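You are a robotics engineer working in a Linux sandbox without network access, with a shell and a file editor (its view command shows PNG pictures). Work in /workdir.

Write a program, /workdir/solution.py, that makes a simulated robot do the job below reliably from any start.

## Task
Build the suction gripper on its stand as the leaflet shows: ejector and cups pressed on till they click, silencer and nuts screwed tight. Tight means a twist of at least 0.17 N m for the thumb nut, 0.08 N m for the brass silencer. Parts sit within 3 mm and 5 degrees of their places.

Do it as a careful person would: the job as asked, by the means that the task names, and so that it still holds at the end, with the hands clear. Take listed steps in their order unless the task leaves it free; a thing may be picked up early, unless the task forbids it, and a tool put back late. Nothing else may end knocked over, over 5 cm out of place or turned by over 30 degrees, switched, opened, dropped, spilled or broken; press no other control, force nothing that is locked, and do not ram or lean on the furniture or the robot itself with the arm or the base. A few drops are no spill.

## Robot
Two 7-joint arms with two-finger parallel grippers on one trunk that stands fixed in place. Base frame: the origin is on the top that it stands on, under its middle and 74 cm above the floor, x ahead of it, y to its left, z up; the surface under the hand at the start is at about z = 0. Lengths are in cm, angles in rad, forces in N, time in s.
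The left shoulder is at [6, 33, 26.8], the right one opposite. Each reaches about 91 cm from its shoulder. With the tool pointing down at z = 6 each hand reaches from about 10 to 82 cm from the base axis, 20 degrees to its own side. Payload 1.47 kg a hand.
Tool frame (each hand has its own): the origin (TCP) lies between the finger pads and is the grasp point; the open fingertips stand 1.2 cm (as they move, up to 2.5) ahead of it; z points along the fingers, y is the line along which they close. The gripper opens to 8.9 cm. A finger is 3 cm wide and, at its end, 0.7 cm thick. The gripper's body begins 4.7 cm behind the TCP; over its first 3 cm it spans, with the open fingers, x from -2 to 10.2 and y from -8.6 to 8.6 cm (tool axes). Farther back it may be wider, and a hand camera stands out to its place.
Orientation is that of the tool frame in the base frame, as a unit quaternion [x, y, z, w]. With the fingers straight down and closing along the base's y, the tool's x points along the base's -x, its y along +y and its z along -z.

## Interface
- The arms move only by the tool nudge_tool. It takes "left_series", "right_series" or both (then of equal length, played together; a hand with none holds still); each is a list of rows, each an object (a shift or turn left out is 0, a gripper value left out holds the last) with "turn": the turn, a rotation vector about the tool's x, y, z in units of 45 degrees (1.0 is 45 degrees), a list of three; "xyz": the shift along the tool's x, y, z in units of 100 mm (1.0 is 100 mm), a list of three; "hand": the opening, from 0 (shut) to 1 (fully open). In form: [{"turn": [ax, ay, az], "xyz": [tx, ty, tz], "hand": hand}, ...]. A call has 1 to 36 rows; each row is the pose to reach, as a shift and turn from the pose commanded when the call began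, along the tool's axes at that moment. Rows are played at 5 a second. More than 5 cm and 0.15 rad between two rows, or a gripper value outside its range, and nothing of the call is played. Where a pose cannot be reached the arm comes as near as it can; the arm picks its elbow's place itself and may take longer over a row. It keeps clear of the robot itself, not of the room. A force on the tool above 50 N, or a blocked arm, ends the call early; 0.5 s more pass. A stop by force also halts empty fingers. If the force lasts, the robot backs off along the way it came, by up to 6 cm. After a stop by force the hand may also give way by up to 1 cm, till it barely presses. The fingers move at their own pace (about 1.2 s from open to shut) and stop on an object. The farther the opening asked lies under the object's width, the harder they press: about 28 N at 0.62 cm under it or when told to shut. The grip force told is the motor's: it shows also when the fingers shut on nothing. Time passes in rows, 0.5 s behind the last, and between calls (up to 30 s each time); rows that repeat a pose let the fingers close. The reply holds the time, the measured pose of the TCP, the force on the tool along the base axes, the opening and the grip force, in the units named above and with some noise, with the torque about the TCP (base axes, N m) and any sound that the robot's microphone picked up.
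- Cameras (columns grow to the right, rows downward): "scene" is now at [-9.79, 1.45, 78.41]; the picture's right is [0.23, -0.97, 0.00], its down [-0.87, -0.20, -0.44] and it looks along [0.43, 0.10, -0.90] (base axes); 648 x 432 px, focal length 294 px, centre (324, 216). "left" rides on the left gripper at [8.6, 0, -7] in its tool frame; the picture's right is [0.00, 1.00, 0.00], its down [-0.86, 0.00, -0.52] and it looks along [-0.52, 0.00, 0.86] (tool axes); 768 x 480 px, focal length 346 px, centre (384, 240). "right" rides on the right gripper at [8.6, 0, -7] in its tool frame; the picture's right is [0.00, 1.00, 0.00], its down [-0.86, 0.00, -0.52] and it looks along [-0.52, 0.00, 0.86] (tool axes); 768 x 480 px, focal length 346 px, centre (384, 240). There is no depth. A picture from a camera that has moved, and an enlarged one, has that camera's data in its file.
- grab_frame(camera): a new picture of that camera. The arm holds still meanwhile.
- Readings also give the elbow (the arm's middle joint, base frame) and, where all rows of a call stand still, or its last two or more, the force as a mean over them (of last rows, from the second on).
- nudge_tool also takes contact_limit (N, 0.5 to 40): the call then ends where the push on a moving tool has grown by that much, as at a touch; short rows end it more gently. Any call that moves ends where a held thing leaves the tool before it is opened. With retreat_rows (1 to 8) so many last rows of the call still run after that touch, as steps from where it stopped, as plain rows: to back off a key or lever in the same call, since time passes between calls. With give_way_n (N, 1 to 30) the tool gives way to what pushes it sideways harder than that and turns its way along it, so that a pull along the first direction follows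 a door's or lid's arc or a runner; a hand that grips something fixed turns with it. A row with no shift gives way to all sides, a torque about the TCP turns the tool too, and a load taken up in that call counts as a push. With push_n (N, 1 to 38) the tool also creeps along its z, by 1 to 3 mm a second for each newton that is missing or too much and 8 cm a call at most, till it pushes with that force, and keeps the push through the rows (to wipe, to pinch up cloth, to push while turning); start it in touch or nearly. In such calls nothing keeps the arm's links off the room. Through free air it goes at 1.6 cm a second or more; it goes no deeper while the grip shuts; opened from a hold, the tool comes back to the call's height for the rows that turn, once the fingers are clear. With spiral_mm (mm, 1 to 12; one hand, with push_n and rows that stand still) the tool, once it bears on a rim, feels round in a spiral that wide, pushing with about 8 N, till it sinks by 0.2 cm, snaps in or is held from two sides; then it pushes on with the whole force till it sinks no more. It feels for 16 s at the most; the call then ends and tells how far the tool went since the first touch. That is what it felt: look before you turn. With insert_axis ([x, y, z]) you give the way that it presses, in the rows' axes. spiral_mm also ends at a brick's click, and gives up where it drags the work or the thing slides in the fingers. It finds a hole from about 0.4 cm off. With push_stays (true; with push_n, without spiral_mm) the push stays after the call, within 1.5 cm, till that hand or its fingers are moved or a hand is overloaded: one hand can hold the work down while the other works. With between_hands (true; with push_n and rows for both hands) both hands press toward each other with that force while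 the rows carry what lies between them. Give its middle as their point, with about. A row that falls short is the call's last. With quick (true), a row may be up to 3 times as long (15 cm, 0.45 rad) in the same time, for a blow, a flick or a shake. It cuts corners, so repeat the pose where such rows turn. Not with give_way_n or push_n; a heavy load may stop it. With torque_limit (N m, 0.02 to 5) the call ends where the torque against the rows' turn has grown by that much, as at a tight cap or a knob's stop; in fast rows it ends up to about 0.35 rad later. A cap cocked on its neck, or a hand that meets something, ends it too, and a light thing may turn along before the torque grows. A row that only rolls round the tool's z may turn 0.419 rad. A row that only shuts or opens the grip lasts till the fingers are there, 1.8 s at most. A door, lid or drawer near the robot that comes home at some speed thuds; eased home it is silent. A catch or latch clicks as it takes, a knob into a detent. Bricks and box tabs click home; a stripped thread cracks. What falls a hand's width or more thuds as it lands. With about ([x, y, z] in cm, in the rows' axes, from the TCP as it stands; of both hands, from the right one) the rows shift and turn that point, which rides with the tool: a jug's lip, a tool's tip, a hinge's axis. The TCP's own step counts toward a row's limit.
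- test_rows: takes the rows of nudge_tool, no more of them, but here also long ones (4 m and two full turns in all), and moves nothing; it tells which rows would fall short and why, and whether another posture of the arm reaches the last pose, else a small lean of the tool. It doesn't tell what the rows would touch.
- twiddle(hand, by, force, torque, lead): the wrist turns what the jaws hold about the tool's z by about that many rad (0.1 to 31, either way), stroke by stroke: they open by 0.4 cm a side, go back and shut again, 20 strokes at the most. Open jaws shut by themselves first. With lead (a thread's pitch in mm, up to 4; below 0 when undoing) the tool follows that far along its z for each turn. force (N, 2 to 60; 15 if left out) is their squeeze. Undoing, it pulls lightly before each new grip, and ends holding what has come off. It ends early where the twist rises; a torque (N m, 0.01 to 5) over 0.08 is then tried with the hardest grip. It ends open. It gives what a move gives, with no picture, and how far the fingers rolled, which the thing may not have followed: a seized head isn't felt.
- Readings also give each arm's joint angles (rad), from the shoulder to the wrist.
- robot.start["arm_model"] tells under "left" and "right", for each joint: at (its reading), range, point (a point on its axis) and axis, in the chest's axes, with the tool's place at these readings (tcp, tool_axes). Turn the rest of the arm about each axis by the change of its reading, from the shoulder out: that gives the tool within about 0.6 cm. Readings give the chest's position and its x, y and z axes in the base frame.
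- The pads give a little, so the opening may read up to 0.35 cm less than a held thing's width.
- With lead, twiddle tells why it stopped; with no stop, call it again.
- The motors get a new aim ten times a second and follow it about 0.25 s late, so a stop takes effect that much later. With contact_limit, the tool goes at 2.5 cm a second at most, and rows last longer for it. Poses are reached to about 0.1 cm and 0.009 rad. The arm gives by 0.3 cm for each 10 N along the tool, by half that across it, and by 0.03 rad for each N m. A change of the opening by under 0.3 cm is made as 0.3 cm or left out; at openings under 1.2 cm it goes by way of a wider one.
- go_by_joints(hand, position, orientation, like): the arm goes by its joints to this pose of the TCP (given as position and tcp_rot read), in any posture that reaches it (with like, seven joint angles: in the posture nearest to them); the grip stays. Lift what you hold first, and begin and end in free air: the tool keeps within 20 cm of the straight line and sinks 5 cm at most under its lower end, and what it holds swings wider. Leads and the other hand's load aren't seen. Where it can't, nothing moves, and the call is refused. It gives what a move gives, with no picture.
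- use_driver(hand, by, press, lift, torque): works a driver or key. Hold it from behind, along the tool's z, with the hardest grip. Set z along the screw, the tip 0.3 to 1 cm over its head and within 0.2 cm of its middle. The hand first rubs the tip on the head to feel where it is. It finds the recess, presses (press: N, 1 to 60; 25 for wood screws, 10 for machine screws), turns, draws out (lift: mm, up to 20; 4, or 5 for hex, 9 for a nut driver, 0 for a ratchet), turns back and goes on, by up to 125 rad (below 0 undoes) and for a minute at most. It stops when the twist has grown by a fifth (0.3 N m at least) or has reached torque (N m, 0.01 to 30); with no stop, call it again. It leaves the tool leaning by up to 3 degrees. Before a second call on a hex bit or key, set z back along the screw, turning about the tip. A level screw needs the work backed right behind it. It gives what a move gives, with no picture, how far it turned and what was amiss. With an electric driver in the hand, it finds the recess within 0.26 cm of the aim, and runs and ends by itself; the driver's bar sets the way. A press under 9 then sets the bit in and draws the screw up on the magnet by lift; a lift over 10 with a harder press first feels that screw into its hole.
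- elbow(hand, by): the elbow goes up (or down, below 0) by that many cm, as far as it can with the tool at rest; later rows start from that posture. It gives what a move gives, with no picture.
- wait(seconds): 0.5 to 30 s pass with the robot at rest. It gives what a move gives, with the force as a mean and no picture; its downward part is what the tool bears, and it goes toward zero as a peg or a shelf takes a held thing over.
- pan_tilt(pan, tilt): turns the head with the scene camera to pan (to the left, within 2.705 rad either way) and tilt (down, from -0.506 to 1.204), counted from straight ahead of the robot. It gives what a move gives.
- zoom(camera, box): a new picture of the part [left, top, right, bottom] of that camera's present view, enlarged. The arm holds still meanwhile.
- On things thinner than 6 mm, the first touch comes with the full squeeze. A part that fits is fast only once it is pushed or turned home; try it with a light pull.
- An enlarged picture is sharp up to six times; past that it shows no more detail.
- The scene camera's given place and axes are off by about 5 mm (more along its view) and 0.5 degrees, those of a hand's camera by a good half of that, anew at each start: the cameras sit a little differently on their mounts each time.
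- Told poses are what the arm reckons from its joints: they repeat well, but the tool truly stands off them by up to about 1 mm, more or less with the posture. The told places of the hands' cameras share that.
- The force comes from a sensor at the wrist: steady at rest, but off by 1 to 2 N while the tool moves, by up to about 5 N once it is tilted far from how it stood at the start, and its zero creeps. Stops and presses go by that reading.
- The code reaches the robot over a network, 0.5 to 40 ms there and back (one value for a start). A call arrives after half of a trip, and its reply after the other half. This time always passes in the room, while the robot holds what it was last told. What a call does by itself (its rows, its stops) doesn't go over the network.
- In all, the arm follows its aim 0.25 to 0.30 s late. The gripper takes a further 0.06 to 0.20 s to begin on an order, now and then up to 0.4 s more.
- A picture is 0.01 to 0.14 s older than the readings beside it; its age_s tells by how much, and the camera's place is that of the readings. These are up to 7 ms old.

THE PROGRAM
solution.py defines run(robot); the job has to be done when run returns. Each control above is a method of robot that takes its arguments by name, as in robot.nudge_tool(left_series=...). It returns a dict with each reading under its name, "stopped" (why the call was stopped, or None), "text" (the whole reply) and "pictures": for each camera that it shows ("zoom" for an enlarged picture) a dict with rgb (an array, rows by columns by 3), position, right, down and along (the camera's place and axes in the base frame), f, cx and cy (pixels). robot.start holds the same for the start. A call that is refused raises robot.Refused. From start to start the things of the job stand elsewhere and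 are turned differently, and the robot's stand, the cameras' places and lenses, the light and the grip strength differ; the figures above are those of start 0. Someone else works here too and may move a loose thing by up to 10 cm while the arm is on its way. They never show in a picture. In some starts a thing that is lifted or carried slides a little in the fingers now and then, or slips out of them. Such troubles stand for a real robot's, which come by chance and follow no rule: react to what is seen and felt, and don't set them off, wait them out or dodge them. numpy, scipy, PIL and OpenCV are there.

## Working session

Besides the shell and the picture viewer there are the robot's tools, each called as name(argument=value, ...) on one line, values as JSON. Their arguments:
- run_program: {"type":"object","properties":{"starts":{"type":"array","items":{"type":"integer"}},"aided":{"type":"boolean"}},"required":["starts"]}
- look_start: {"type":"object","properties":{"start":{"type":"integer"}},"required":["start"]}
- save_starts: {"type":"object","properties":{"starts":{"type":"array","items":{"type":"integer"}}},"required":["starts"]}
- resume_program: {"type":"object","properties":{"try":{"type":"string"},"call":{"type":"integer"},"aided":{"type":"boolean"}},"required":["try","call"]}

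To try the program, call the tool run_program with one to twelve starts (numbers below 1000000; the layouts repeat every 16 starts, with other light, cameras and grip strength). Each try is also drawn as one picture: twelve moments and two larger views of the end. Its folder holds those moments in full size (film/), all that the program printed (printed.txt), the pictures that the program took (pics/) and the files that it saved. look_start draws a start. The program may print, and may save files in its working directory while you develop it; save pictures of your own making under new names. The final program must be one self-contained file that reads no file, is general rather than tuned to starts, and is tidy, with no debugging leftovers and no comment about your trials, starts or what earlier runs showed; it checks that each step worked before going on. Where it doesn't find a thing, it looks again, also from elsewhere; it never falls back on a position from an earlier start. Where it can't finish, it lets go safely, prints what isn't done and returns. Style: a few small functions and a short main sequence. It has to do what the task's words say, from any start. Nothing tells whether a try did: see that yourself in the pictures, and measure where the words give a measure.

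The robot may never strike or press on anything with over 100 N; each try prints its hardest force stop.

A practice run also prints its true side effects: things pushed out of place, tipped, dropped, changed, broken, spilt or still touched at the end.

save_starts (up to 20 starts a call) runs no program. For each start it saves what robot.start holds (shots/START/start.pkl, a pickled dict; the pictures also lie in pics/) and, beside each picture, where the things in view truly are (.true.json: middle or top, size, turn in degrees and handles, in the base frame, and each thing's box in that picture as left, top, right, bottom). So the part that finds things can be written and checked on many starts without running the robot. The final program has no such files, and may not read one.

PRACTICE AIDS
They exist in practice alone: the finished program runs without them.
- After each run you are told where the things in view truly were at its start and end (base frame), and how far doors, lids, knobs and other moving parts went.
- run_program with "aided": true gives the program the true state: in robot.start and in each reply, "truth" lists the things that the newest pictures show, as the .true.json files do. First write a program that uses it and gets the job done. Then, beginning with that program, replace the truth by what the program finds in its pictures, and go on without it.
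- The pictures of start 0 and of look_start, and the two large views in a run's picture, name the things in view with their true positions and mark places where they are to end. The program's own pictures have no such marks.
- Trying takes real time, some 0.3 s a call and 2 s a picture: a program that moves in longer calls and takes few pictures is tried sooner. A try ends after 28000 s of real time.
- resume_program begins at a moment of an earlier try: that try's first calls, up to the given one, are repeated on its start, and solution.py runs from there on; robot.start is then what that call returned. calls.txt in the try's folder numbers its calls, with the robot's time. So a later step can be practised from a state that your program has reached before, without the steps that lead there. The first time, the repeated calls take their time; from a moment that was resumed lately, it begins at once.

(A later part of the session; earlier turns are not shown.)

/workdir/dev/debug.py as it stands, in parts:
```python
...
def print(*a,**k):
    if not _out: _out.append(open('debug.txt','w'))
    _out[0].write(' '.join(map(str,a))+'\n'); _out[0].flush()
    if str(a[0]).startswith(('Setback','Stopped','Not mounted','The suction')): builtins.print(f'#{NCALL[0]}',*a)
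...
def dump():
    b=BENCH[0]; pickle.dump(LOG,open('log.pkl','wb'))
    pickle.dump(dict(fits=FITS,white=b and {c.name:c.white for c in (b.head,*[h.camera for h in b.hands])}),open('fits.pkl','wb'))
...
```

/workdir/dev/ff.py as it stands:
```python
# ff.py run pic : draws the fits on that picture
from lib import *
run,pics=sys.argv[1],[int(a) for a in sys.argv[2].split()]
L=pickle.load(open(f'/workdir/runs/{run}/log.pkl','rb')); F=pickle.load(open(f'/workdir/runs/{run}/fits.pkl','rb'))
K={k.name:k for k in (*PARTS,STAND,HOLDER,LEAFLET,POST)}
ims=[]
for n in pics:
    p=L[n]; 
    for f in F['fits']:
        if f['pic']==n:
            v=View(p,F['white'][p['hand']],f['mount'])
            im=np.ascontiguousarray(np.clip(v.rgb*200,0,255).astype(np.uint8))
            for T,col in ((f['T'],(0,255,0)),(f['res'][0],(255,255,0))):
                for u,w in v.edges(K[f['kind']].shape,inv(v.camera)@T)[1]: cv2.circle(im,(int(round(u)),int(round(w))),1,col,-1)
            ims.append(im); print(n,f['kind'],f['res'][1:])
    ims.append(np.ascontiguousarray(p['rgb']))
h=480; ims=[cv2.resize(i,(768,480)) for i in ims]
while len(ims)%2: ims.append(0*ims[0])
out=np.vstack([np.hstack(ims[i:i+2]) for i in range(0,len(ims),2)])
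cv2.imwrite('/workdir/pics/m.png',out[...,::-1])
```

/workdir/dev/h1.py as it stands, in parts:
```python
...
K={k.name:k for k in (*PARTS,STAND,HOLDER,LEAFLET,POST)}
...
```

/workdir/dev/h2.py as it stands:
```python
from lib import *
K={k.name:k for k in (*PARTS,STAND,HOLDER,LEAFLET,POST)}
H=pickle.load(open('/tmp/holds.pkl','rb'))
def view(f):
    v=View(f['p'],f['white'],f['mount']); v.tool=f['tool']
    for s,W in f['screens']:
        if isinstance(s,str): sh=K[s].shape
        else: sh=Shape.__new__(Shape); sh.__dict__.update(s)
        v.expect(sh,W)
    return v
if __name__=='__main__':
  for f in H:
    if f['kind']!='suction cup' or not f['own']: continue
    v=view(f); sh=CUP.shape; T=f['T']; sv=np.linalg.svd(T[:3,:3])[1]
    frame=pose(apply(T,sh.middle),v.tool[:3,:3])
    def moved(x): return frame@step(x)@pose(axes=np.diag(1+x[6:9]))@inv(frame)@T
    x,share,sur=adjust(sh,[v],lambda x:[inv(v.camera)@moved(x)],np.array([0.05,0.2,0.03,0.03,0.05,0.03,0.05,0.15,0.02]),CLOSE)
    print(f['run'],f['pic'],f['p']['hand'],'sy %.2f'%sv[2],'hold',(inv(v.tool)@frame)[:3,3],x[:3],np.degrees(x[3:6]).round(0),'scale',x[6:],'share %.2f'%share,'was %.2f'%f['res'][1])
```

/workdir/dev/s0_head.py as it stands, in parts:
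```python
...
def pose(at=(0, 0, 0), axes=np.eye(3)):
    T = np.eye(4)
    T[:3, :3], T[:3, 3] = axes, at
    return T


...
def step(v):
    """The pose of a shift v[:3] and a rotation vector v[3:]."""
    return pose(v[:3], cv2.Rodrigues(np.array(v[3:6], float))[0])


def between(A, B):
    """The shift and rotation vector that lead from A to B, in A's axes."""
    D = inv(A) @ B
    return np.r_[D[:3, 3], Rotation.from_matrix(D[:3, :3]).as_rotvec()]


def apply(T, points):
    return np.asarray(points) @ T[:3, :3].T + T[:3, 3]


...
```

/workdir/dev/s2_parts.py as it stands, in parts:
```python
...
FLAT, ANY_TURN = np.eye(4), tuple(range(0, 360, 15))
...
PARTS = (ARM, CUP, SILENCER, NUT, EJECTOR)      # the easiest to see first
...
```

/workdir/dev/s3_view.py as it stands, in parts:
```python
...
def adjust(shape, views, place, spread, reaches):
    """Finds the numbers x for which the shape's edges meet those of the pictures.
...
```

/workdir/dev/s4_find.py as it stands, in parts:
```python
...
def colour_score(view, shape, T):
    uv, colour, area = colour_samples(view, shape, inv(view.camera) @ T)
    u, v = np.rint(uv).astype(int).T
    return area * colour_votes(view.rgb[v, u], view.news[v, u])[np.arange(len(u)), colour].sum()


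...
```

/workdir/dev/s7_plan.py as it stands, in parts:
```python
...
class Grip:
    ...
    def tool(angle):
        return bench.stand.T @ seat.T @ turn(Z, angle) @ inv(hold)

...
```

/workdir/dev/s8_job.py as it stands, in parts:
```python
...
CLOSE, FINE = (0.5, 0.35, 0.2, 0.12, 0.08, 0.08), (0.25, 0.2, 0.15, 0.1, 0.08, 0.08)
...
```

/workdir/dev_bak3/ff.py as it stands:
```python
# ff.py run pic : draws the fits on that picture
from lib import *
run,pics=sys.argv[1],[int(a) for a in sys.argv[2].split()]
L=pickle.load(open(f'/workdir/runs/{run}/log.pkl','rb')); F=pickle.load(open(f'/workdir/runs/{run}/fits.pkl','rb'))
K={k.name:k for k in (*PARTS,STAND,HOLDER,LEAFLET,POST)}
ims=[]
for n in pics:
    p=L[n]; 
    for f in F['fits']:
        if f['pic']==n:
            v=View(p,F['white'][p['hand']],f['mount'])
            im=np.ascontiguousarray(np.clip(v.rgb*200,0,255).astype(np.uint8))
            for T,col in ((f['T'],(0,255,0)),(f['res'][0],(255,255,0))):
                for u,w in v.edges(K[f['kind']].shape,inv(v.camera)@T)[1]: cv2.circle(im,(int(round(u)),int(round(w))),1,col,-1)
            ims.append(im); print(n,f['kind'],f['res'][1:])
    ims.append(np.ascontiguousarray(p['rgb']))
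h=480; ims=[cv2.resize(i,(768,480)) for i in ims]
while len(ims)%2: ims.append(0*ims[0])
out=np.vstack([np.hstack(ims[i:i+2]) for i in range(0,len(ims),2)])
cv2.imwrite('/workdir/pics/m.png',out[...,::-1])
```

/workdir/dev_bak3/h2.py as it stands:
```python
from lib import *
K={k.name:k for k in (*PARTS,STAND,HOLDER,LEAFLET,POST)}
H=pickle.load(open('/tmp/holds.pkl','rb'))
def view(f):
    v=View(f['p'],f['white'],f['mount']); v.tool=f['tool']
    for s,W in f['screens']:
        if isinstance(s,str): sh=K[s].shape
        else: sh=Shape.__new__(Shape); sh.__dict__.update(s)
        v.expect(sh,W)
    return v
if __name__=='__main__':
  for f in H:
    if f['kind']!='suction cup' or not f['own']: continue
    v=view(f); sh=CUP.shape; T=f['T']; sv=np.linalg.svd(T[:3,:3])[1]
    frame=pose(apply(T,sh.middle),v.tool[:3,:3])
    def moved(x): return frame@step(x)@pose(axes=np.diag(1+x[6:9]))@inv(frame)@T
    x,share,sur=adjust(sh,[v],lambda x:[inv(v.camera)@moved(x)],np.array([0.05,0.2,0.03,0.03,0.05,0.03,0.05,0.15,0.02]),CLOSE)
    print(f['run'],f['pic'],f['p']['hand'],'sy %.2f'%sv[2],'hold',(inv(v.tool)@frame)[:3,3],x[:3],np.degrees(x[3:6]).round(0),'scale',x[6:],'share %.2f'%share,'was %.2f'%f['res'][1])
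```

View /workdir/pics/m.png

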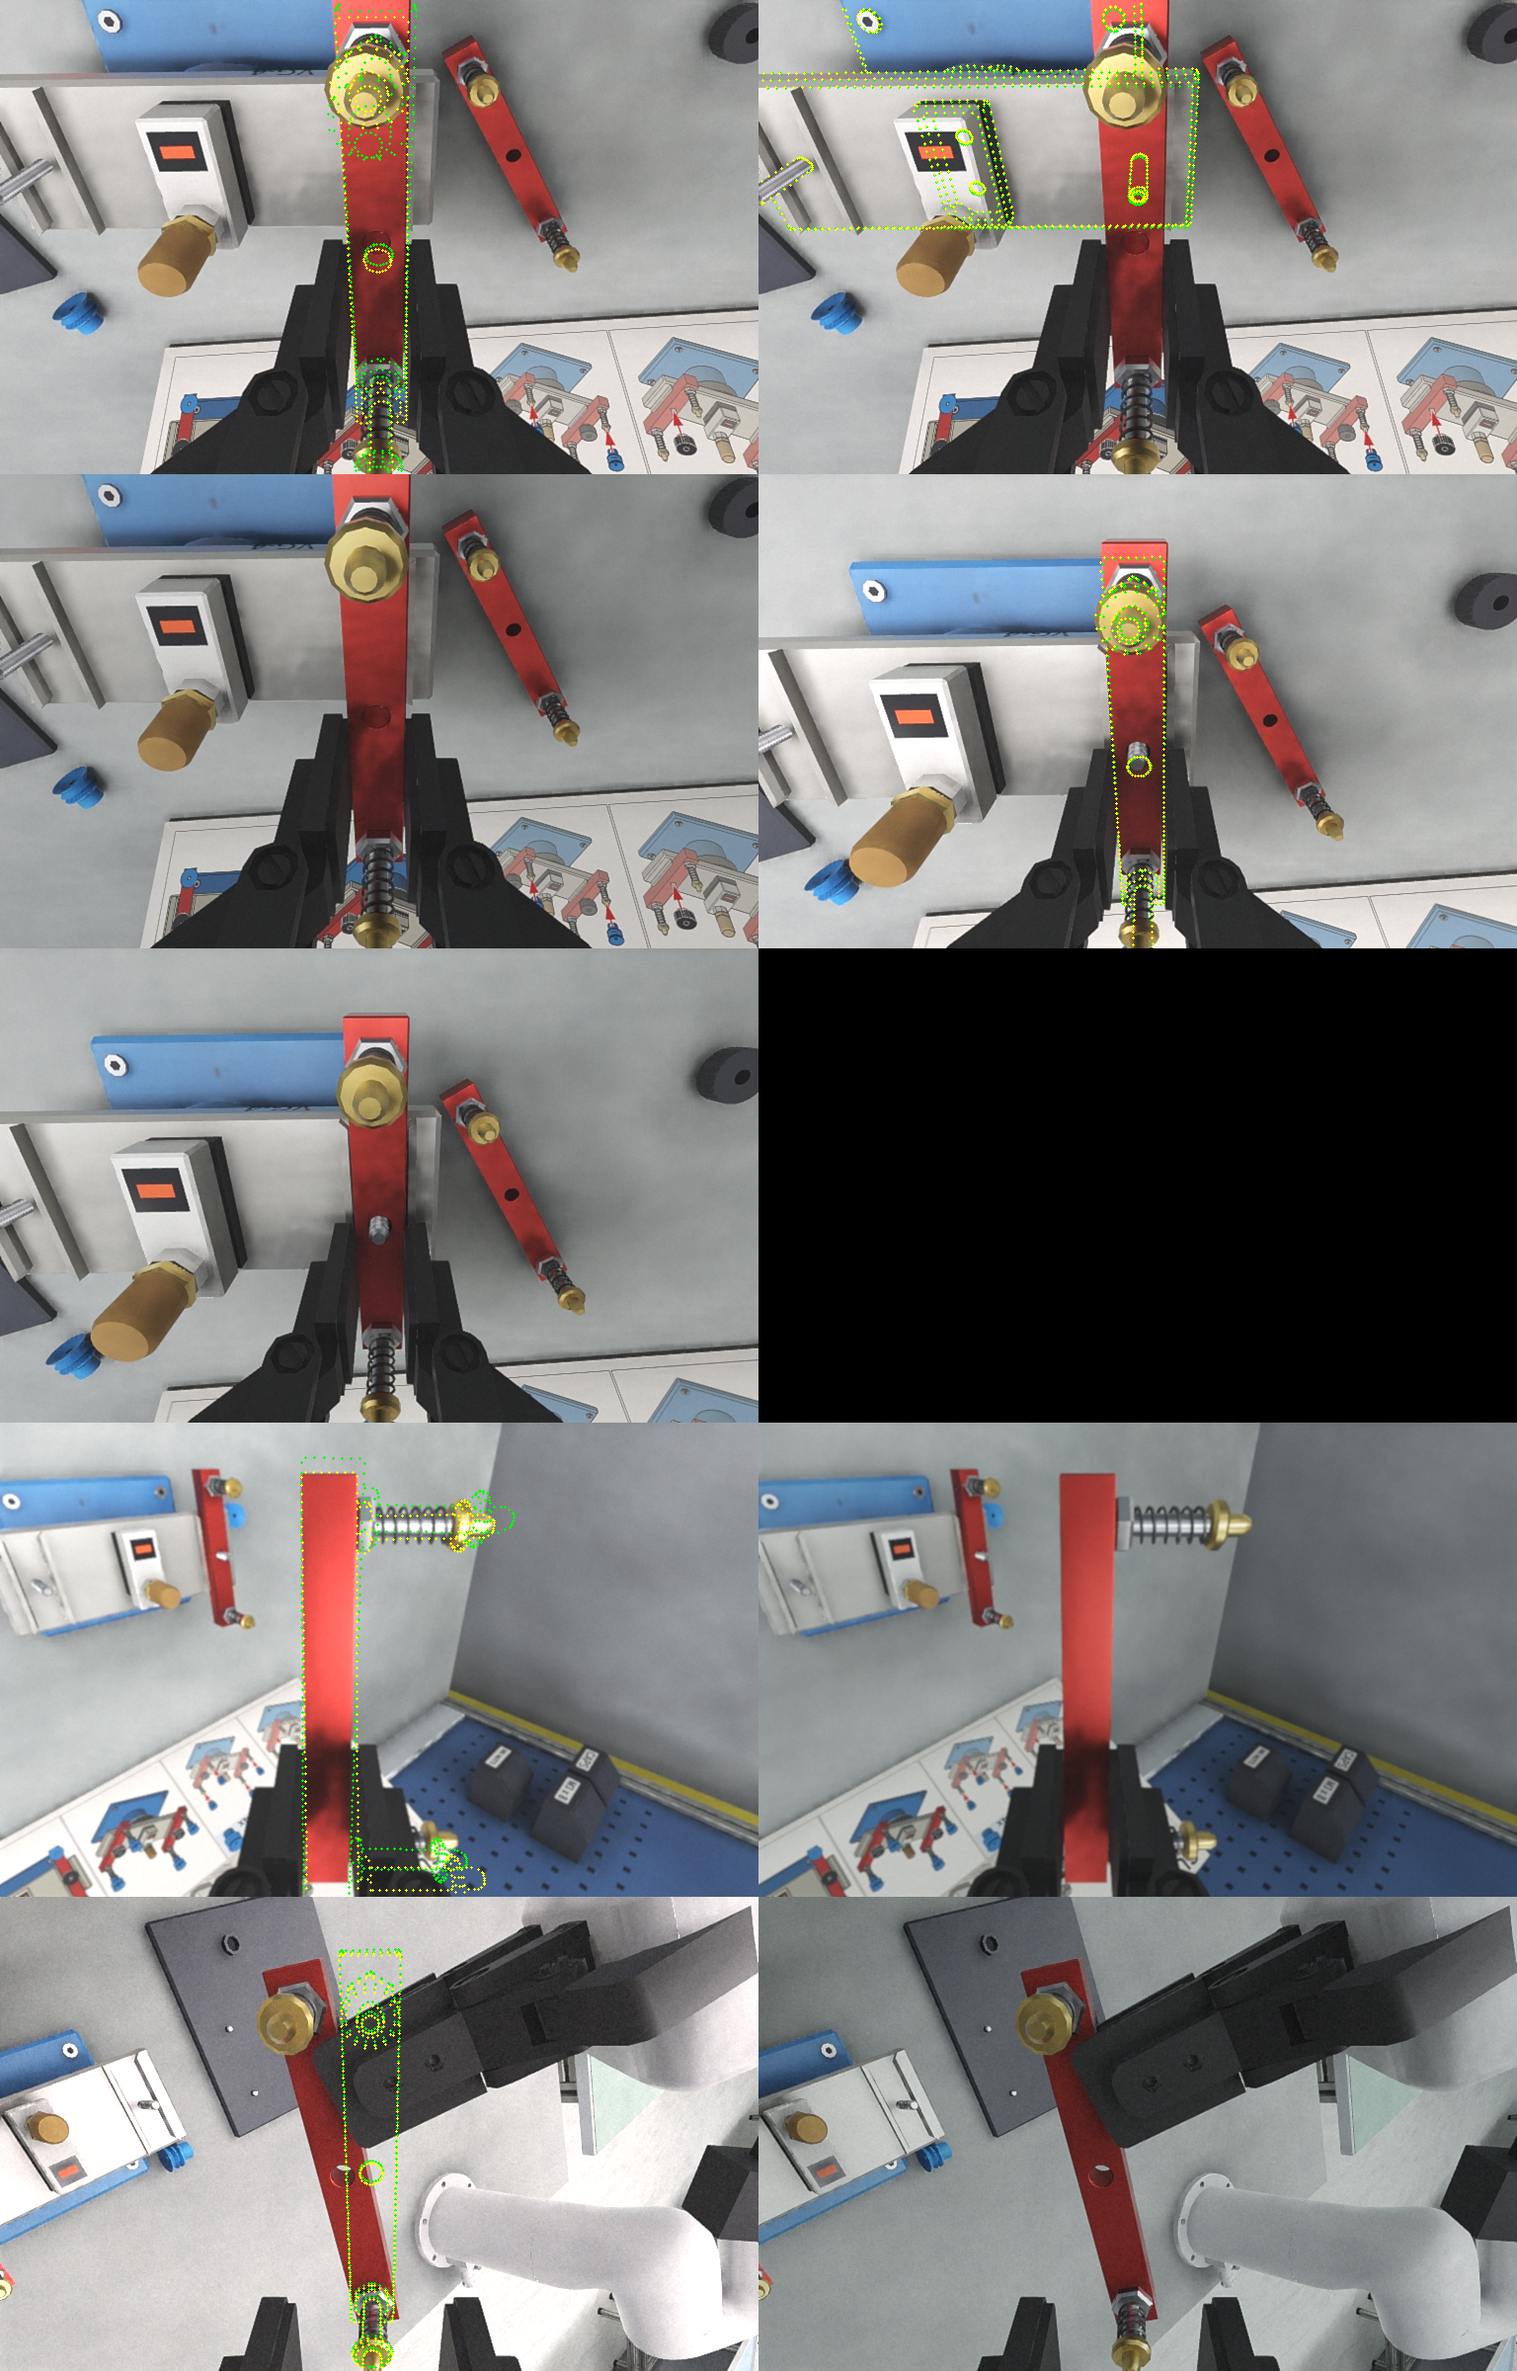

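```bash
cd /workdir/dev; grep -h "Setback" /workdir/runs/0[123]*/printed.txt | sed 's/^#[0-9]* //' | sort | uniq -c | sort -rn | head -30; grep -l "missed the silencer" /workdir/runs/*/printed.txt; cat h4.py; cat > n6.py <<'EOF'
from lib import *
from collections import defaultdict
S=defaultdict(list)
for d in sorted(glob.glob('/workdir/runs/02[0127]_start*')+glob.glob('/workdir/runs/030_*')):
    try: F=pickle.load(open(d+'/fits.pkl','rb'))
    except Exception: continue
    for f in F['fits']:
        if tuple(f['spread'])==(0.3, 0.3, 0.04, 0.02, 0.02, 0.02): S[f['kind']].append((round(float(f['res'][2]),1),round(float(f['res'][1]),2),d[-11:],f['pic']))
for k,v in S.items(): v.sort(); print(k,len(v),'median',v[len(v)//2][:2],v[:5])
EOF
OMP_NUM_THREADS=1 python n6.py
```

```text
     20 Setback: the right arm has no free way.
     18 Setback: the left arm has no free way.
     17 Setback: the cup arm slipped out of the fingers.
     16 Setback: there is no free place on the bench.
     15 Setback: the thumb nut slipped out of the fingers.
     15 Setback: the suction cup slipped out of the fingers.
     15 Setback: the silencer slipped out of the fingers.
     14 Setback: there is no room to pick up the suction cup.
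     10 Setback: the ejector slipped out of the fingers.
      9 Setback: the fingers missed the ejector.
      8 Setback: the right arm refused a move (it found no way there; nothing moved).
      8 Setback: no cup arm is to be seen.
      6 Setback: the thumb nut is not on its seat.
      6 Setback: the thumb nut is gone.
      6 Setback: the suction cup is not on its seat.
      6 Setback: the suction cup is gone.
      6 Setback: the cup arm could not be picked up.
      5 Setback: the silencer is not on its seat.
      5 Setback: the fingers missed the silencer.
      5 Setback: the cup arm is not on its seat.
      4 Setback: no suction cup is to be seen.
      3 Setback: the suction cup sits askew in the fingers.
      3 Setback: the ejector is not on its seat.
      2 Setback: the suction cup does not go onto its seat.
      2 Setback: the cup arm is gone.
      1 Setback: the right arm was stopped on its way.
      1 Setback: the fingers missed the thumb nut.
      1 Setback: the fingers met something on the way to the cup arm.
      1 Setback: the cup arm cannot be brought to its seat.
/workdir/runs/022_start60/printed.txt
/workdir/runs/022_start62/printed.txt
/workdir/runs/022_start63/printed.txt
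/workdir/runs/030_start75/printed.txt
/workdir/runs/030_start81/printed.txt
import pickle,numpy as np
np.set_printoptions(precision=2,suppress=True,linewidth=200)
R=sum((pickle.load(open(f'/tmp/h3_{i}.pkl','rb')) for i in (0,1)),[])
print(len(R),np.mean([r[4] for r in R]),np.mean([r[5] for r in R]))
for run,pic,k,fs,*_ in sorted(R,key=lambda r:(r[2],r[0])):
    o,a,b=fs
    if max(np.abs(o[0]-a[0])[:3].max(),np.abs(b[0]-a[0])[:3].max())>0.1 or np.abs(a[0][:3]).max()>0.2:
        print(run,pic,k[:7],' | '.join(f'{x[0]} {x[1]:.2f} {x[2]:.1f}' for x in fs[:2]))
ejector 33 median (5.8, 0.6) [(-0.5, 0.13, '021_start39', 24), (-0.4, 0.13, '030_start77', 17), (-0.3, 0.12, '020_start29', 18), (-0.1, 0.16, '027_start68', 17), (0.3, 0.16, '022_start63', 17)]
silencer 35 median (5.2, 0.69) [(2.2, 0.25, '030_start75', 53), (4.4, 0.54, '022_start54', 22), (4.4, 0.58, '030_start77', 22), (4.5, 0.59, '030_start79', 35), (4.5, 0.65, '021_start43', 24)]
suction cup 16 median (5.2, 0.53) [(3.4, 0.35, '022_start53', 55), (3.6, 0.34, '027_start69', 84), (3.7, 0.33, '030_start77', 84), (4.1, 0.4, '021_start33', 46), (4.3, 0.42, '020_start29', 53)]
cup arm 10 median (2.0, 0.39) [(-1.2, 0.05, '021_start39', 47), (-0.8, 0.12, '030_start76', 87), (1.2, 0.3, '021_start39', 42), (1.7, 0.41, '030_start80', 48), (1.9, 0.44, '030_start74', 54)]
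thumb nut 3 median (4.1, 0.6) [(2.8, 0.56, '030_start77', 61), (4.1, 0.6, '022_start62', 80), (4.8, 0.67, '030_start78', 64)]
```

```bash
cd /workdir/dev; for r in 022_start60 022_start62 022_start63; do echo "-- $r"; grep -B7 -A12 "missed the silencer" /workdir/runs/$r/debug.txt | grep -v "go_by\|holder\|cup\|nut" | cut -c1-130; done; for a in "021_start39 24" "030_start77 17" "020_start29 18"; do python ff.py $a; cp /workdir/pics/m.png /tmp/m_${a// /_}.png; done; python -c "
import cv2,glob,numpy as np
cv2.imwrite('/workdir/pics/m.png',np.hstack([cv2.resize(cv2.imread(f)[:,:768],(600,375)) for f in sorted(glob.glob('/tmp/m_0*.png'))]))"
```

```text
-- 022_start60
find: silencer 7.4 [47.6  0.4  0.8] t90 (0.7s)
look_at: True [48.31 -0.85  0.8 ] yaw -149.8 tilt 90.0 pic 21 (0.8s)
   #75 187s nudge l  p[48.46, -1.11, 7.72] F[0.1, 0.0, -0.3] gap 3.38/0.1  
   #76 190s nudge l {'contact_limit': 5} p[48.47, -1.09, 2.76] F[0.0, -0.1, 0.1] gap 3.38/0.0  
   #77 192s nudge l  p[48.47, -1.09, 2.76] F[-0.1, -0.3, 0.0] gap 0.0/22.1  
   #78 193s nudge l  p[48.47, -1.09, 2.76] F[0.1, -0.2, 0.2] gap 3.49/0.1  
   #79 195s nudge l  p[48.48, -1.12, 9.79] F[0.3, -0.1, -0.2] gap 3.49/0.1  
Setback: the fingers missed the silencer.
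   #80 197s nudge l  p[48.48, -1.09, 17.89] F[0.1, -0.3, -0.3] gap 3.49/0.0  
find: silencer 3.9 [48.5  8.2  0.8] t90 (2.2s)
   #90 230s nudge l {'contact_limit': 8} p[49.25, 6.54, 9.75] F[0.1, 0.0, 0.1] gap 4.9/0.0  
find: silencer 7.8 [48.6  8.2  0.8] t90 (0.8s)
-- 022_start62
find: silencer 8.6 [34.5  7.6  0.8] t90 (1.0s)
look_at: True [35.39  8.64  0.8 ] yaw -41.7 tilt 90.1 pic 21 (1.1s)
   #71 173s nudge l  p[35.6, 8.89, 7.77] F[0.0, 0.0, 0.2] gap 3.4/0.0  
   #72 176s nudge l {'contact_limit': 5} p[35.57, 8.92, 2.71] F[-0.1, -0.2, 0.1] gap 3.4/0.1  
   #73 178s nudge l  p[35.57, 8.91, 2.7] F[-0.2, 0.0, -0.1] gap 0.0/21.7  
   #74 180s nudge l  p[35.57, 8.92, 2.69] F[-0.1, -0.3, 0.0] gap 3.48/0.0  
   #75 181s nudge l  p[35.61, 8.84, 9.76] F[-0.2, -0.2, 0.0] gap 3.48/0.1  
Setback: the fingers missed the silencer.
   #76 183s nudge l  p[35.55, 8.8, 17.99] F[0.3, -0.4, -0.2] gap 3.48/0.1  
find: silencer 5.3 [33.  12.8  0.8] t90 (1.7s)
   #85 225s nudge l {'contact_limit': 8} p[34.21, 13.87, 9.87] F[0.3, -0.3, 0.0] gap 4.88/0.0  
find: silencer 9.8 [32.7 12.7  0.8] t90 (0.9s)
look_at: True [33.8  13.57  0.8 ] yaw -48.9 tilt 90.1 pic 28 (1.0s)
   #87 227s nudge l  p[34.06, 13.78, 7.91] F[0.4, -0.2, 0.1] gap 2.68/0.0  
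-- 022_start63
find: silencer 8.1 [ 35.  -42.3   0.8] t90 (0.8s)
look_at: True [ 36.17 -41.54   0.8 ] yaw -55.5 tilt 90.0 pic 20 (0.9s)
   #72 173s nudge r  p[36.5, -41.39, 7.73] F[0.0, 0.0, 0.4] gap 3.46/0.1  
   #73 176s nudge r {'contact_limit': 5} p[36.36, -41.37, 2.72] F[0.0, -0.2, 0.3] gap 3.46/0.1  
   #74 177s nudge r  p[36.36, -41.37, 2.71] F[-0.2, -0.2, 0.5] gap 0.0/22.5  
   #75 179s nudge r  p[36.36, -41.37, 2.71] F[-0.2, -0.2, 0.3] gap 3.46/0.1  
   #76 181s nudge r  p[36.37, -41.33, 9.77] F[-0.1, -0.2, -0.2] gap 3.46/0.0  
Setback: the fingers missed the silencer.
   #77 183s nudge r  p[36.46, -41.32, 17.95] F[0.0, -0.3, -0.3] gap 3.46/0.1  
find: silencer 5.1 [ 42.1 -41.    0.8] t90 (1.8s)
   #86 215s nudge r {'contact_limit': 8} p[43.43, -39.91, 9.8] F[0.0, -0.1, 0.3] gap 4.79/0.1  
find: silencer 8.3 [ 42.2 -41.1   0.8] t90 (1.0s)
look_at: True [ 43.24 -40.13   0.8 ] yaw -48.6 tilt 90.1 pic 27 (1.0s)
   #88 217s nudge r  p[43.44, -40.02, 7.69] F[0.2, -0.1, 0.1] gap 3.46/0.1  
24 ejector (np.float64(0.13449769141860973), np.float64(-0.5166291926037165))
17 ejector (np.float64(0.13141779614286078), np.float64(-0.4264399667513954))
18 ejector (np.float64(0.12238232154255985), np.float64(-0.2851803201763561))
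```

View /workdir/pics/m.png

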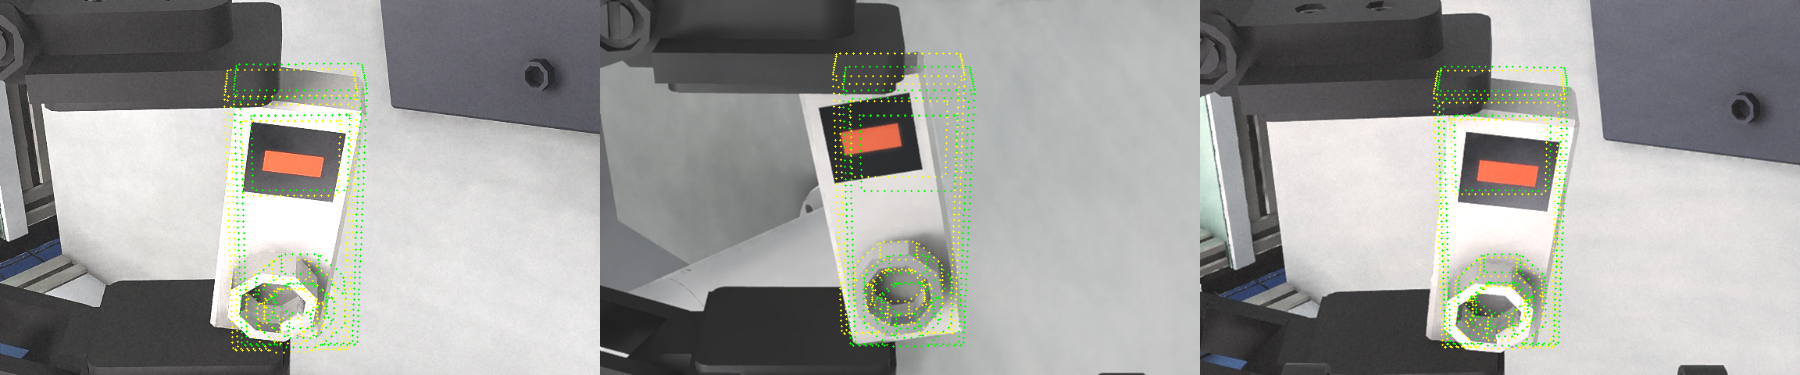

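```bash
cd /workdir/dev; grep -H "^check_hold:" /workdir/runs/02[127]*/debug.txt /workdir/runs/03*/debug.txt | sed 's/.*runs\///; s/\/debug.txt:check_hold://' | python -c "
import sys,re
n=0
for l in sys.stdin:
    v=[float(x) for x in re.findall(r'-?\d+\.\d*',' '.join(re.findall(r'\[(.*?)\]',l)))]; n+=1
    if 'suction' not in l and (max(map(abs,v[:3]))>0.25 or max(map(abs,v[3:]))>4): print(l.strip()[:130])
print(n)"; cat h3.py
```

```text
021_start32 ejector [ 0.27 -0.05  0.92] [ 0.5  1.5 -0.7] share 0.57 score 8.3 pic 17 (0.5s)
021_start34 cup arm [-0.1   0.11  0.41] [0.  0.3 0.1] share 0.40 score 1.7 pic 58 (0.5s)
021_start39 ejector [-0.29 -0.01  0.52] [-1.3 -1.6  1.4] share 0.27 score 2.7 pic 23 (0.6s)
021_start39 cup arm [-0.06 -0.14  0.59] [-0.2  1.5  0.8] share 0.33 score 1.5 pic 41 (0.4s)
021_start39 cup arm [ 0.46 -0.04  0.58] [  0.1 -10.1   0.1] share 0.36 score 2.1 pic 46 (0.4s)
021_start39 cup arm [ 0.5   0.01 -0.08] [-0.1  0.1 -0.6] share 0.45 score 2.2 pic 48 (0.4s)
021_start40 thumb nut [-0.11 -0.27  0.01] [-0.2 -0.2 -0. ] share 0.76 score 6.9 pic 35 (0.6s)
022_start57 ejector [-0.09  0.03  0.41] [ 0.1  0.5 -0.1] share 0.57 score 5.5 pic 18 (0.6s)
022_start57 cup arm [0.01 0.04 0.61] [-0.1 -0.3 -0.2] share 0.40 score 1.9 pic 29 (0.5s)
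022_start63 ejector [-0.07  0.09  0.38] [0.1 2.3 0.6] share 0.52 score 4.6 pic 18 (0.6s)
027_start65 silencer [0.1  0.08 0.28] [ 0.1  0.6 -0. ] share 0.58 score 3.9 pic 33 (2.4s)
027_start68 ejector [-0.26 -0.06  0.3 ] [ 2.4  0.5 -1.5] share 0.36 score 5.2 pic 16 (2.8s)
027_start68 ejector [-0.02  0.15  0.26] [-1.6  3.4  1.3] share 0.55 score 5.0 pic 18 (2.6s)
027_start69 cup arm [ 0.16 -0.01  0.32] [-0.3 -2.2  0.2] share 0.47 score 2.3 pic 43 (2.1s)
027_start70 ejector [-0.13 -0.08  0.36] [-0.  -0.9  0.3] share 0.67 score 9.9 pic 16 (3.1s)
027_start70 cup arm [-0.14 -0.02  0.67] [-0.1 -7.6  0.1] share 0.48 score 2.7 pic 33 (1.6s)
030_start75 silencer [-0.  -0.1 -0. ] [-0.2 -9.9 -0. ] share 0.26 score 1.3 pic 54 (2.6s)
030_start75 cup arm [ 0.   -0.01 -0.02] [ 1.1 -9.2 -0.7] share 0.33 score 1.1 pic 60 (1.4s)
030_start76 cup arm [0.01 0.06 0.02] [  0.  -11.6  -1.2] share 0.33 score 1.6 pic 86 (1.7s)
030_start77 ejector [-0.16  0.09  0.36] [ 2.5  0.4 -1.7] share 0.39 score 5.4 pic 16 (2.7s)
030_start77 ejector [-0.07  0.05  0.01] [-1.5  4.5  1. ] share 0.61 score 5.9 pic 18 (2.9s)
391
from h2 import *
import time
def d(f,T,v):
    F=pose(apply(f['T'],K[f['kind']].shape.middle),v.tool[:3,:3]); b=between(FLAT,inv(F)@T@inv(f['T'])@F); return np.r_[b[:3],np.degrees(b[4])]
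part=int(sys.argv[1]); R=[]
for n,f in enumerate(H):
    if not f['own'] or n%2!=part: continue
    v=view(f); sh=K[f['kind']].shape; t=time.process_time()
    a=refine(sh,f['T'],[v],(0.15, 0.15, 0.1, 0.03, 0.07, 0.03),FINE,v.tool[:3,:3],SLIDES,costs=(2, 0, 0.7, 0, 1.5, 0)); t1=time.process_time()
    R.append((f['run'],f['pic'],f['kind'],[(d(f,r[0],v),r[1],r[2]) for r in (f['res'],a,a)],t1-t,0))
pickle.dump(R,open(f'/tmp/h3_{part}.pkl','wb'))
```

```bash
cd /workdir/dev; cat h2.py; sed -n 1,30p h1.py
```

```text
from lib import *
K={k.name:k for k in (*PARTS,STAND,HOLDER,LEAFLET,POST)}
H=pickle.load(open('/tmp/holds.pkl','rb'))
def view(f):
    v=View(f['p'],f['white'],f['mount']); v.tool=f['tool']
    for s,W in f['screens']:
        if isinstance(s,str): sh=K[s].shape
        else: sh=Shape.__new__(Shape); sh.__dict__.update(s)
        v.expect(sh,W)
    return v
if __name__=='__main__':
  for f in H:
    if f['kind']!='suction cup' or not f['own']: continue
    v=view(f); sh=CUP.shape; T=f['T']; sv=np.linalg.svd(T[:3,:3])[1]
    frame=pose(apply(T,sh.middle),v.tool[:3,:3])
    def moved(x): return frame@step(x)@pose(axes=np.diag(1+x[6:9]))@inv(frame)@T
    x,share,sur=adjust(sh,[v],lambda x:[inv(v.camera)@moved(x)],np.array([0.05,0.2,0.03,0.03,0.05,0.03,0.05,0.15,0.02]),CLOSE)
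    print(f['run'],f['pic'],f['p']['hand'],'sy %.2f'%sv[2],'hold',(inv(v.tool)@frame)[:3,3],x[:3],np.degrees(x[3:6]).round(0),'scale',x[6:],'share %.2f'%share,'was %.2f'%f['res'][1])
# collects the check_hold fits with their pictures
from lib import *
K={k.name:k for k in (*PARTS,STAND,HOLDER,LEAFLET,POST)}
out=[]
for d in sorted(glob.glob('/workdir/runs/02[0-9]_*')):
    if not os.path.exists(d+'/fits.pkl'): continue
    L=pickle.load(open(d+'/log.pkl','rb')); F=pickle.load(open(d+'/fits.pkl','rb'))
    for f in F['fits']:
        if len(f['nudges'])>10 or (len(f['nudges'])==0):
            p=L[f['pic']]
            out.append(dict(f,run=d.split('/')[-1],p=p,white=F['white'][p['hand']],own=len(f['nudges'])>10))
pickle.dump(out,open('/tmp/holds.pkl','wb')); print(len(out))
```

```bash
cd /workdir/dev; sed -i "s#glob.glob('/workdir/runs/02\[0-9\]_\*')#glob.glob('/workdir/runs/02[27]_*')+glob.glob('/workdir/runs/030_*')#; s/if len(f\['nudges'\])>10 or (len(f\['nudges'\])==0):/if len(f['nudges'])>10:/" h1.py; python h1.py; cat > h5.py <<'EOF'
from h2 import *
part=int(sys.argv[1]); rng=np.random.default_rng(part); R=[]; cnt={}
NUD=[np.r_[x, y, z, 0, pitch, 0] for x, z in product((0, 0.2, -0.2, 0.55, -0.55,0.9,-0.9), (0, 0.35, 0.7,1.05,-0.35))
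          for y, pitch in ((0, 0), (0.15, 0), (-0.15, 0), (0, 0.17), (0, -0.17))]
MINS={'cup arm':.4,'ejector':.5,'silencer':.55,'thumb nut':.55,'suction cup':.45}
for n,f in list(enumerate(H))[part::2]:
    k=f['kind']
    if f['res'][1]<MINS[k] or cnt.get(k,0)>=(16 if k=='cup arm' else 9): continue
    cnt[k]=cnt.get(k,0)+1
    v=view(f); sh=K[k].shape; ref=f['res'][0]; axes=v.tool[:3,:3]
    for rep in range(2):
        a=rng.uniform(-1.9,1.9); m=rng.uniform(0.25,0.95); slide=np.r_[m*np.sin(a),0,m*np.cos(a),0,rng.normal(0,0.05),0]
        F=pose(apply(ref,sh.middle),axes); T=F@inv(step(slide))@inv(F)@ref
        frame=pose(apply(T,sh.middle),axes); fits=[]
        for nudge in NUD:
            moved=lambda x: frame@step(nudge+x)@inv(frame)@T
            x,share,sur=adjust(sh,[v],lambda x:[inv(v.camera)@moved(x)],np.array((0.15, 0.15, 0.1, 0.03, 0.07, 0.03)),FINE)
            sc=sur/sh.radius+colour_score(v,sh,moved(x))
            fits.append(np.r_[nudge,nudge+x,sc,share,between(FLAT,inv(F)@moved(x)@inv(ref)@F)])
        R.append((k,f['run'],f['pic'],slide,np.array(fits)))
    pickle.dump(R,open(f'/tmp/h5_{part}.pkl','wb'))
EOF
(OMP_NUM_THREADS=1 timeout 1500 python h5.py 0 & OMP_NUM_THREADS=1 timeout 1500 python h5.py 1; wait)
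```

```text
288
Still running in the background as job /tmp/bash_jobs.1000/19773133f64e (pid 8920).
```

```bash
cd /workdir/dev; cat > h6.py <<'EOF'
from lib import *
K={k.name:k for k in PARTS}
R=sum((pickle.load(open(f'/tmp/h5_{i}.pkl','rb')) for i in (0,1)),[])
def ev(name,costf,sel):
    out=[]
    for k in K:
        bad=n=0
        for kk,run,pic,slide,F in R:
            if kk!=k: continue
            F=F[sel(F[:,:6])]; c=costf(K[k]); i=np.argmax(F[:,12]-np.abs(F[:,6:12])@c); e=F[i,14:]
            n+=1; bad+=(np.abs(e[:2]).max()>0.15 or abs(e[2])>0.25 or np.abs(e[3:]).max()>0.07)
        out.append(f'{k[:7]} {bad}/{n}')
    print(name.ljust(34),' '.join(out))
cur=lambda N:(np.abs(N[:,0])<0.6)&(N[:,2]>=0)&(N[:,2]<0.8)
alln=lambda N:N[:,0]<9
wide=lambda N:(N[:,2]>=0)&(N[:,2]<0.8)
widez=lambda N:(np.abs(N[:,0])<0.6)&(N[:,2]>=0)
widexz=lambda N:(N[:,2]>=0)
C=np.array((2, 0, 0.7, 0, 1.5, 0))
for sn,sel in (('cur',cur),('widex',wide),('widez',widez),('widexz',widexz),('all',alln)):
    ev(sn+' const',lambda k:C,sel)
    ev(sn+' scaled',lambda k:C*np.r_[[1.5/k.shape.radius]*3,1,1,1],sel)
    ev(sn+' scaled2',lambda k:C*np.r_[[(1.5/k.shape.radius)**2]*3,1,1,1],sel)
    ev(sn+' none',lambda k:0*C,sel)
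EOF
python h6.py
```

```text
cur const                          cup arm 32/60 suction 16/36 silence 5/36 thumb n 4/36 ejector 5/36
cur scaled                         cup arm 17/60 suction 16/36 silence 5/36 thumb n 4/36 ejector 5/36
cur scaled2                        cup arm 17/60 suction 16/36 silence 5/36 thumb n 4/36 ejector 5/36
cur none                           cup arm 17/60 suction 9/36 silence 6/36 thumb n 3/36 ejector 5/36
widex const                        cup arm 31/60 suction 15/36 silence 0/36 thumb n 0/36 ejector 0/36
widex scaled                       cup arm 11/60 suction 15/36 silence 0/36 thumb n 1/36 ejector 0/36
widex scaled2                      cup arm 11/60 suction 15/36 silence 0/36 thumb n 2/36 ejector 0/36
widex none                         cup arm 11/60 suction 7/36 silence 1/36 thumb n 0/36 ejector 0/36
widez const                        cup arm 32/60 suction 19/36 silence 5/36 thumb n 4/36 ejector 5/36
widez scaled                       cup arm 17/60 suction 19/36 silence 5/36 thumb n 4/36 ejector 5/36
widez scaled2                      cup arm 17/60 suction 19/36 silence 5/36 thumb n 4/36 ejector 5/36
widez none                         cup arm 17/60 suction 10/36 silence 6/36 thumb n 3/36 ejector 5/36
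widexz const                       cup arm 31/60 suction 18/36 silence 0/36 thumb n 0/36 ejector 0/36
widexz scaled                      cup arm 11/60 suction 18/36 silence 0/36 thumb n 1/36 ejector 0/36
widexz scaled2                     cup arm 11/60 suction 18/36 silence 0/36 thumb n 2/36 ejector 0/36
widexz none                        cup arm 11/60 suction 8/36 silence 1/36 thumb n 0/36 ejector 0/36
all const                          cup arm 30/60 suction 17/36 silence 0/36 thumb n 0/36 ejector 0/36
all scaled                         cup arm 10/60 suction 17/36 silence 0/36 thumb n 1/36 ejector 0/36
all scaled2                        cup arm 10/60 suction 17/36 silence 0/36 thumb n 1/36 ejector 0/36
all none                           cup arm 11/60 suction 7/36 silence 1/36 thumb n 0/36 ejector 0/36
```

```bash
cd /workdir/dev; cat >> h6.py <<'EOF'
print()
for kk,run,pic,slide,F in R:
    if kk!='cup arm': continue
    F=F[wide(F[:,:6])]; c=C*np.r_[[1.5/6.6]*3,1,1,1]; i=np.argmax(F[:,12]-np.abs(F[:,6:12])@c); e=F[i,14:]
    bad=lambda e:(np.abs(e[:2]).max()>0.15 or abs(e[2])>0.25 or np.abs(e[3:]).max()>0.07)
    if bad(e):
        ok=[f for f in F if not bad(f[14:])]
        print(run,pic,slide[[0,2,4]],'err',e,'score %.2f'%F[i,12],'best good %.2f'%max([f[12] for f in ok],default=-9))
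for cx in (0,0.7,1.3,2):
  for cz in (0,0.35,0.7):
    r={True:[0,0],False:[0,0]}
    for kk,run,pic,slide,F in R:
        if kk!='suction cup': continue
        F=F[wide(F[:,:6])]; i=np.argmax(F[:,12]-np.abs(F[:,6:12])@np.array((cx,0,cz,0,1.5,0))); e=F[i,14:]
        r[abs(slide[0])<0.3][0]+=int(np.abs(e[:2]).max()>0.15 or abs(e[2])>0.3); r[abs(slide[0])<0.3][1]+=1
    print(cx,cz,r)
EOF
python h6.py | tail -n +22
```

```text
027_start68 29 [-0.04  0.94 -0.06] err [-0.1   0.05 -0.56 -0.   -0.1  -0.01] score 1.40 best good 0.58
027_start68 29 [ 0.8  -0.15 -0.16] err [-0.64 -0.04  0.6   0.01 -0.04 -0.  ] score 1.01 best good 0.97
027_start73 47 [0.37 0.17 0.12] err [-0.41  0.05 -0.21  0.01 -0.12 -0.01] score 1.16 best good 1.22
030_start74 35 [ 0.34  0.08 -0.07] err [-0.11  0.03  0.31  0.01  0.06 -0.01] score 1.11 best good 0.80
030_start74 55 [0.88 0.32 0.05] err [ 0.09  0.03 -0.32  0.   -0.03 -0.  ] score 1.65 best good 1.55
030_start74 55 [-0.27  0.9  -0.05] err [ 0.23  0.01 -0.19  0.    0.01 -0.  ] score 1.86 best good 1.25
022_start54 26 [-0.1   0.5  -0.05] err [-0.12  0.07 -0.48  0.   -0.11 -0.01] score 1.01 best good 0.82
030_start74 53 [-0.69  0.01 -0.09] err [-0.2   0.01  0.24  0.   -0.03  0.  ] score 2.12 best good 1.67
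030_start76 97 [ 0.69 -0.14 -0.04] err [ 0.18 -0.02  0.16 -0.    0.05  0.  ] score 1.40 best good 1.16
030_start78 46 [-0.42  0.13 -0.04] err [ 0.15 -0.01 -0.14 -0.    0.01  0.  ] score 1.46 best good 1.00
030_start79 56 [0.26 0.89 0.04] err [-0.2   0.03 -0.2   0.   -0.07 -0.01] score 1.21 best good 1.22
0 0 {True: [2, 9], False: [5, 27]}
0 0.35 {True: [2, 9], False: [5, 27]}
0 0.7 {True: [2, 9], False: [4, 27]}
0.7 0 {True: [2, 9], False: [7, 27]}
0.7 0.35 {True: [2, 9], False: [6, 27]}
0.7 0.7 {True: [2, 9], False: [6, 27]}
1.3 0 {True: [4, 9], False: [8, 27]}
1.3 0.35 {True: [2, 9], False: [8, 27]}
1.3 0.7 {True: [2, 9], False: [8, 27]}
2 0 {True: [4, 9], False: [11, 27]}
2 0.35 {True: [5, 9], False: [11, 27]}
2 0.7 {True: [3, 9], False: [12, 27]}
```

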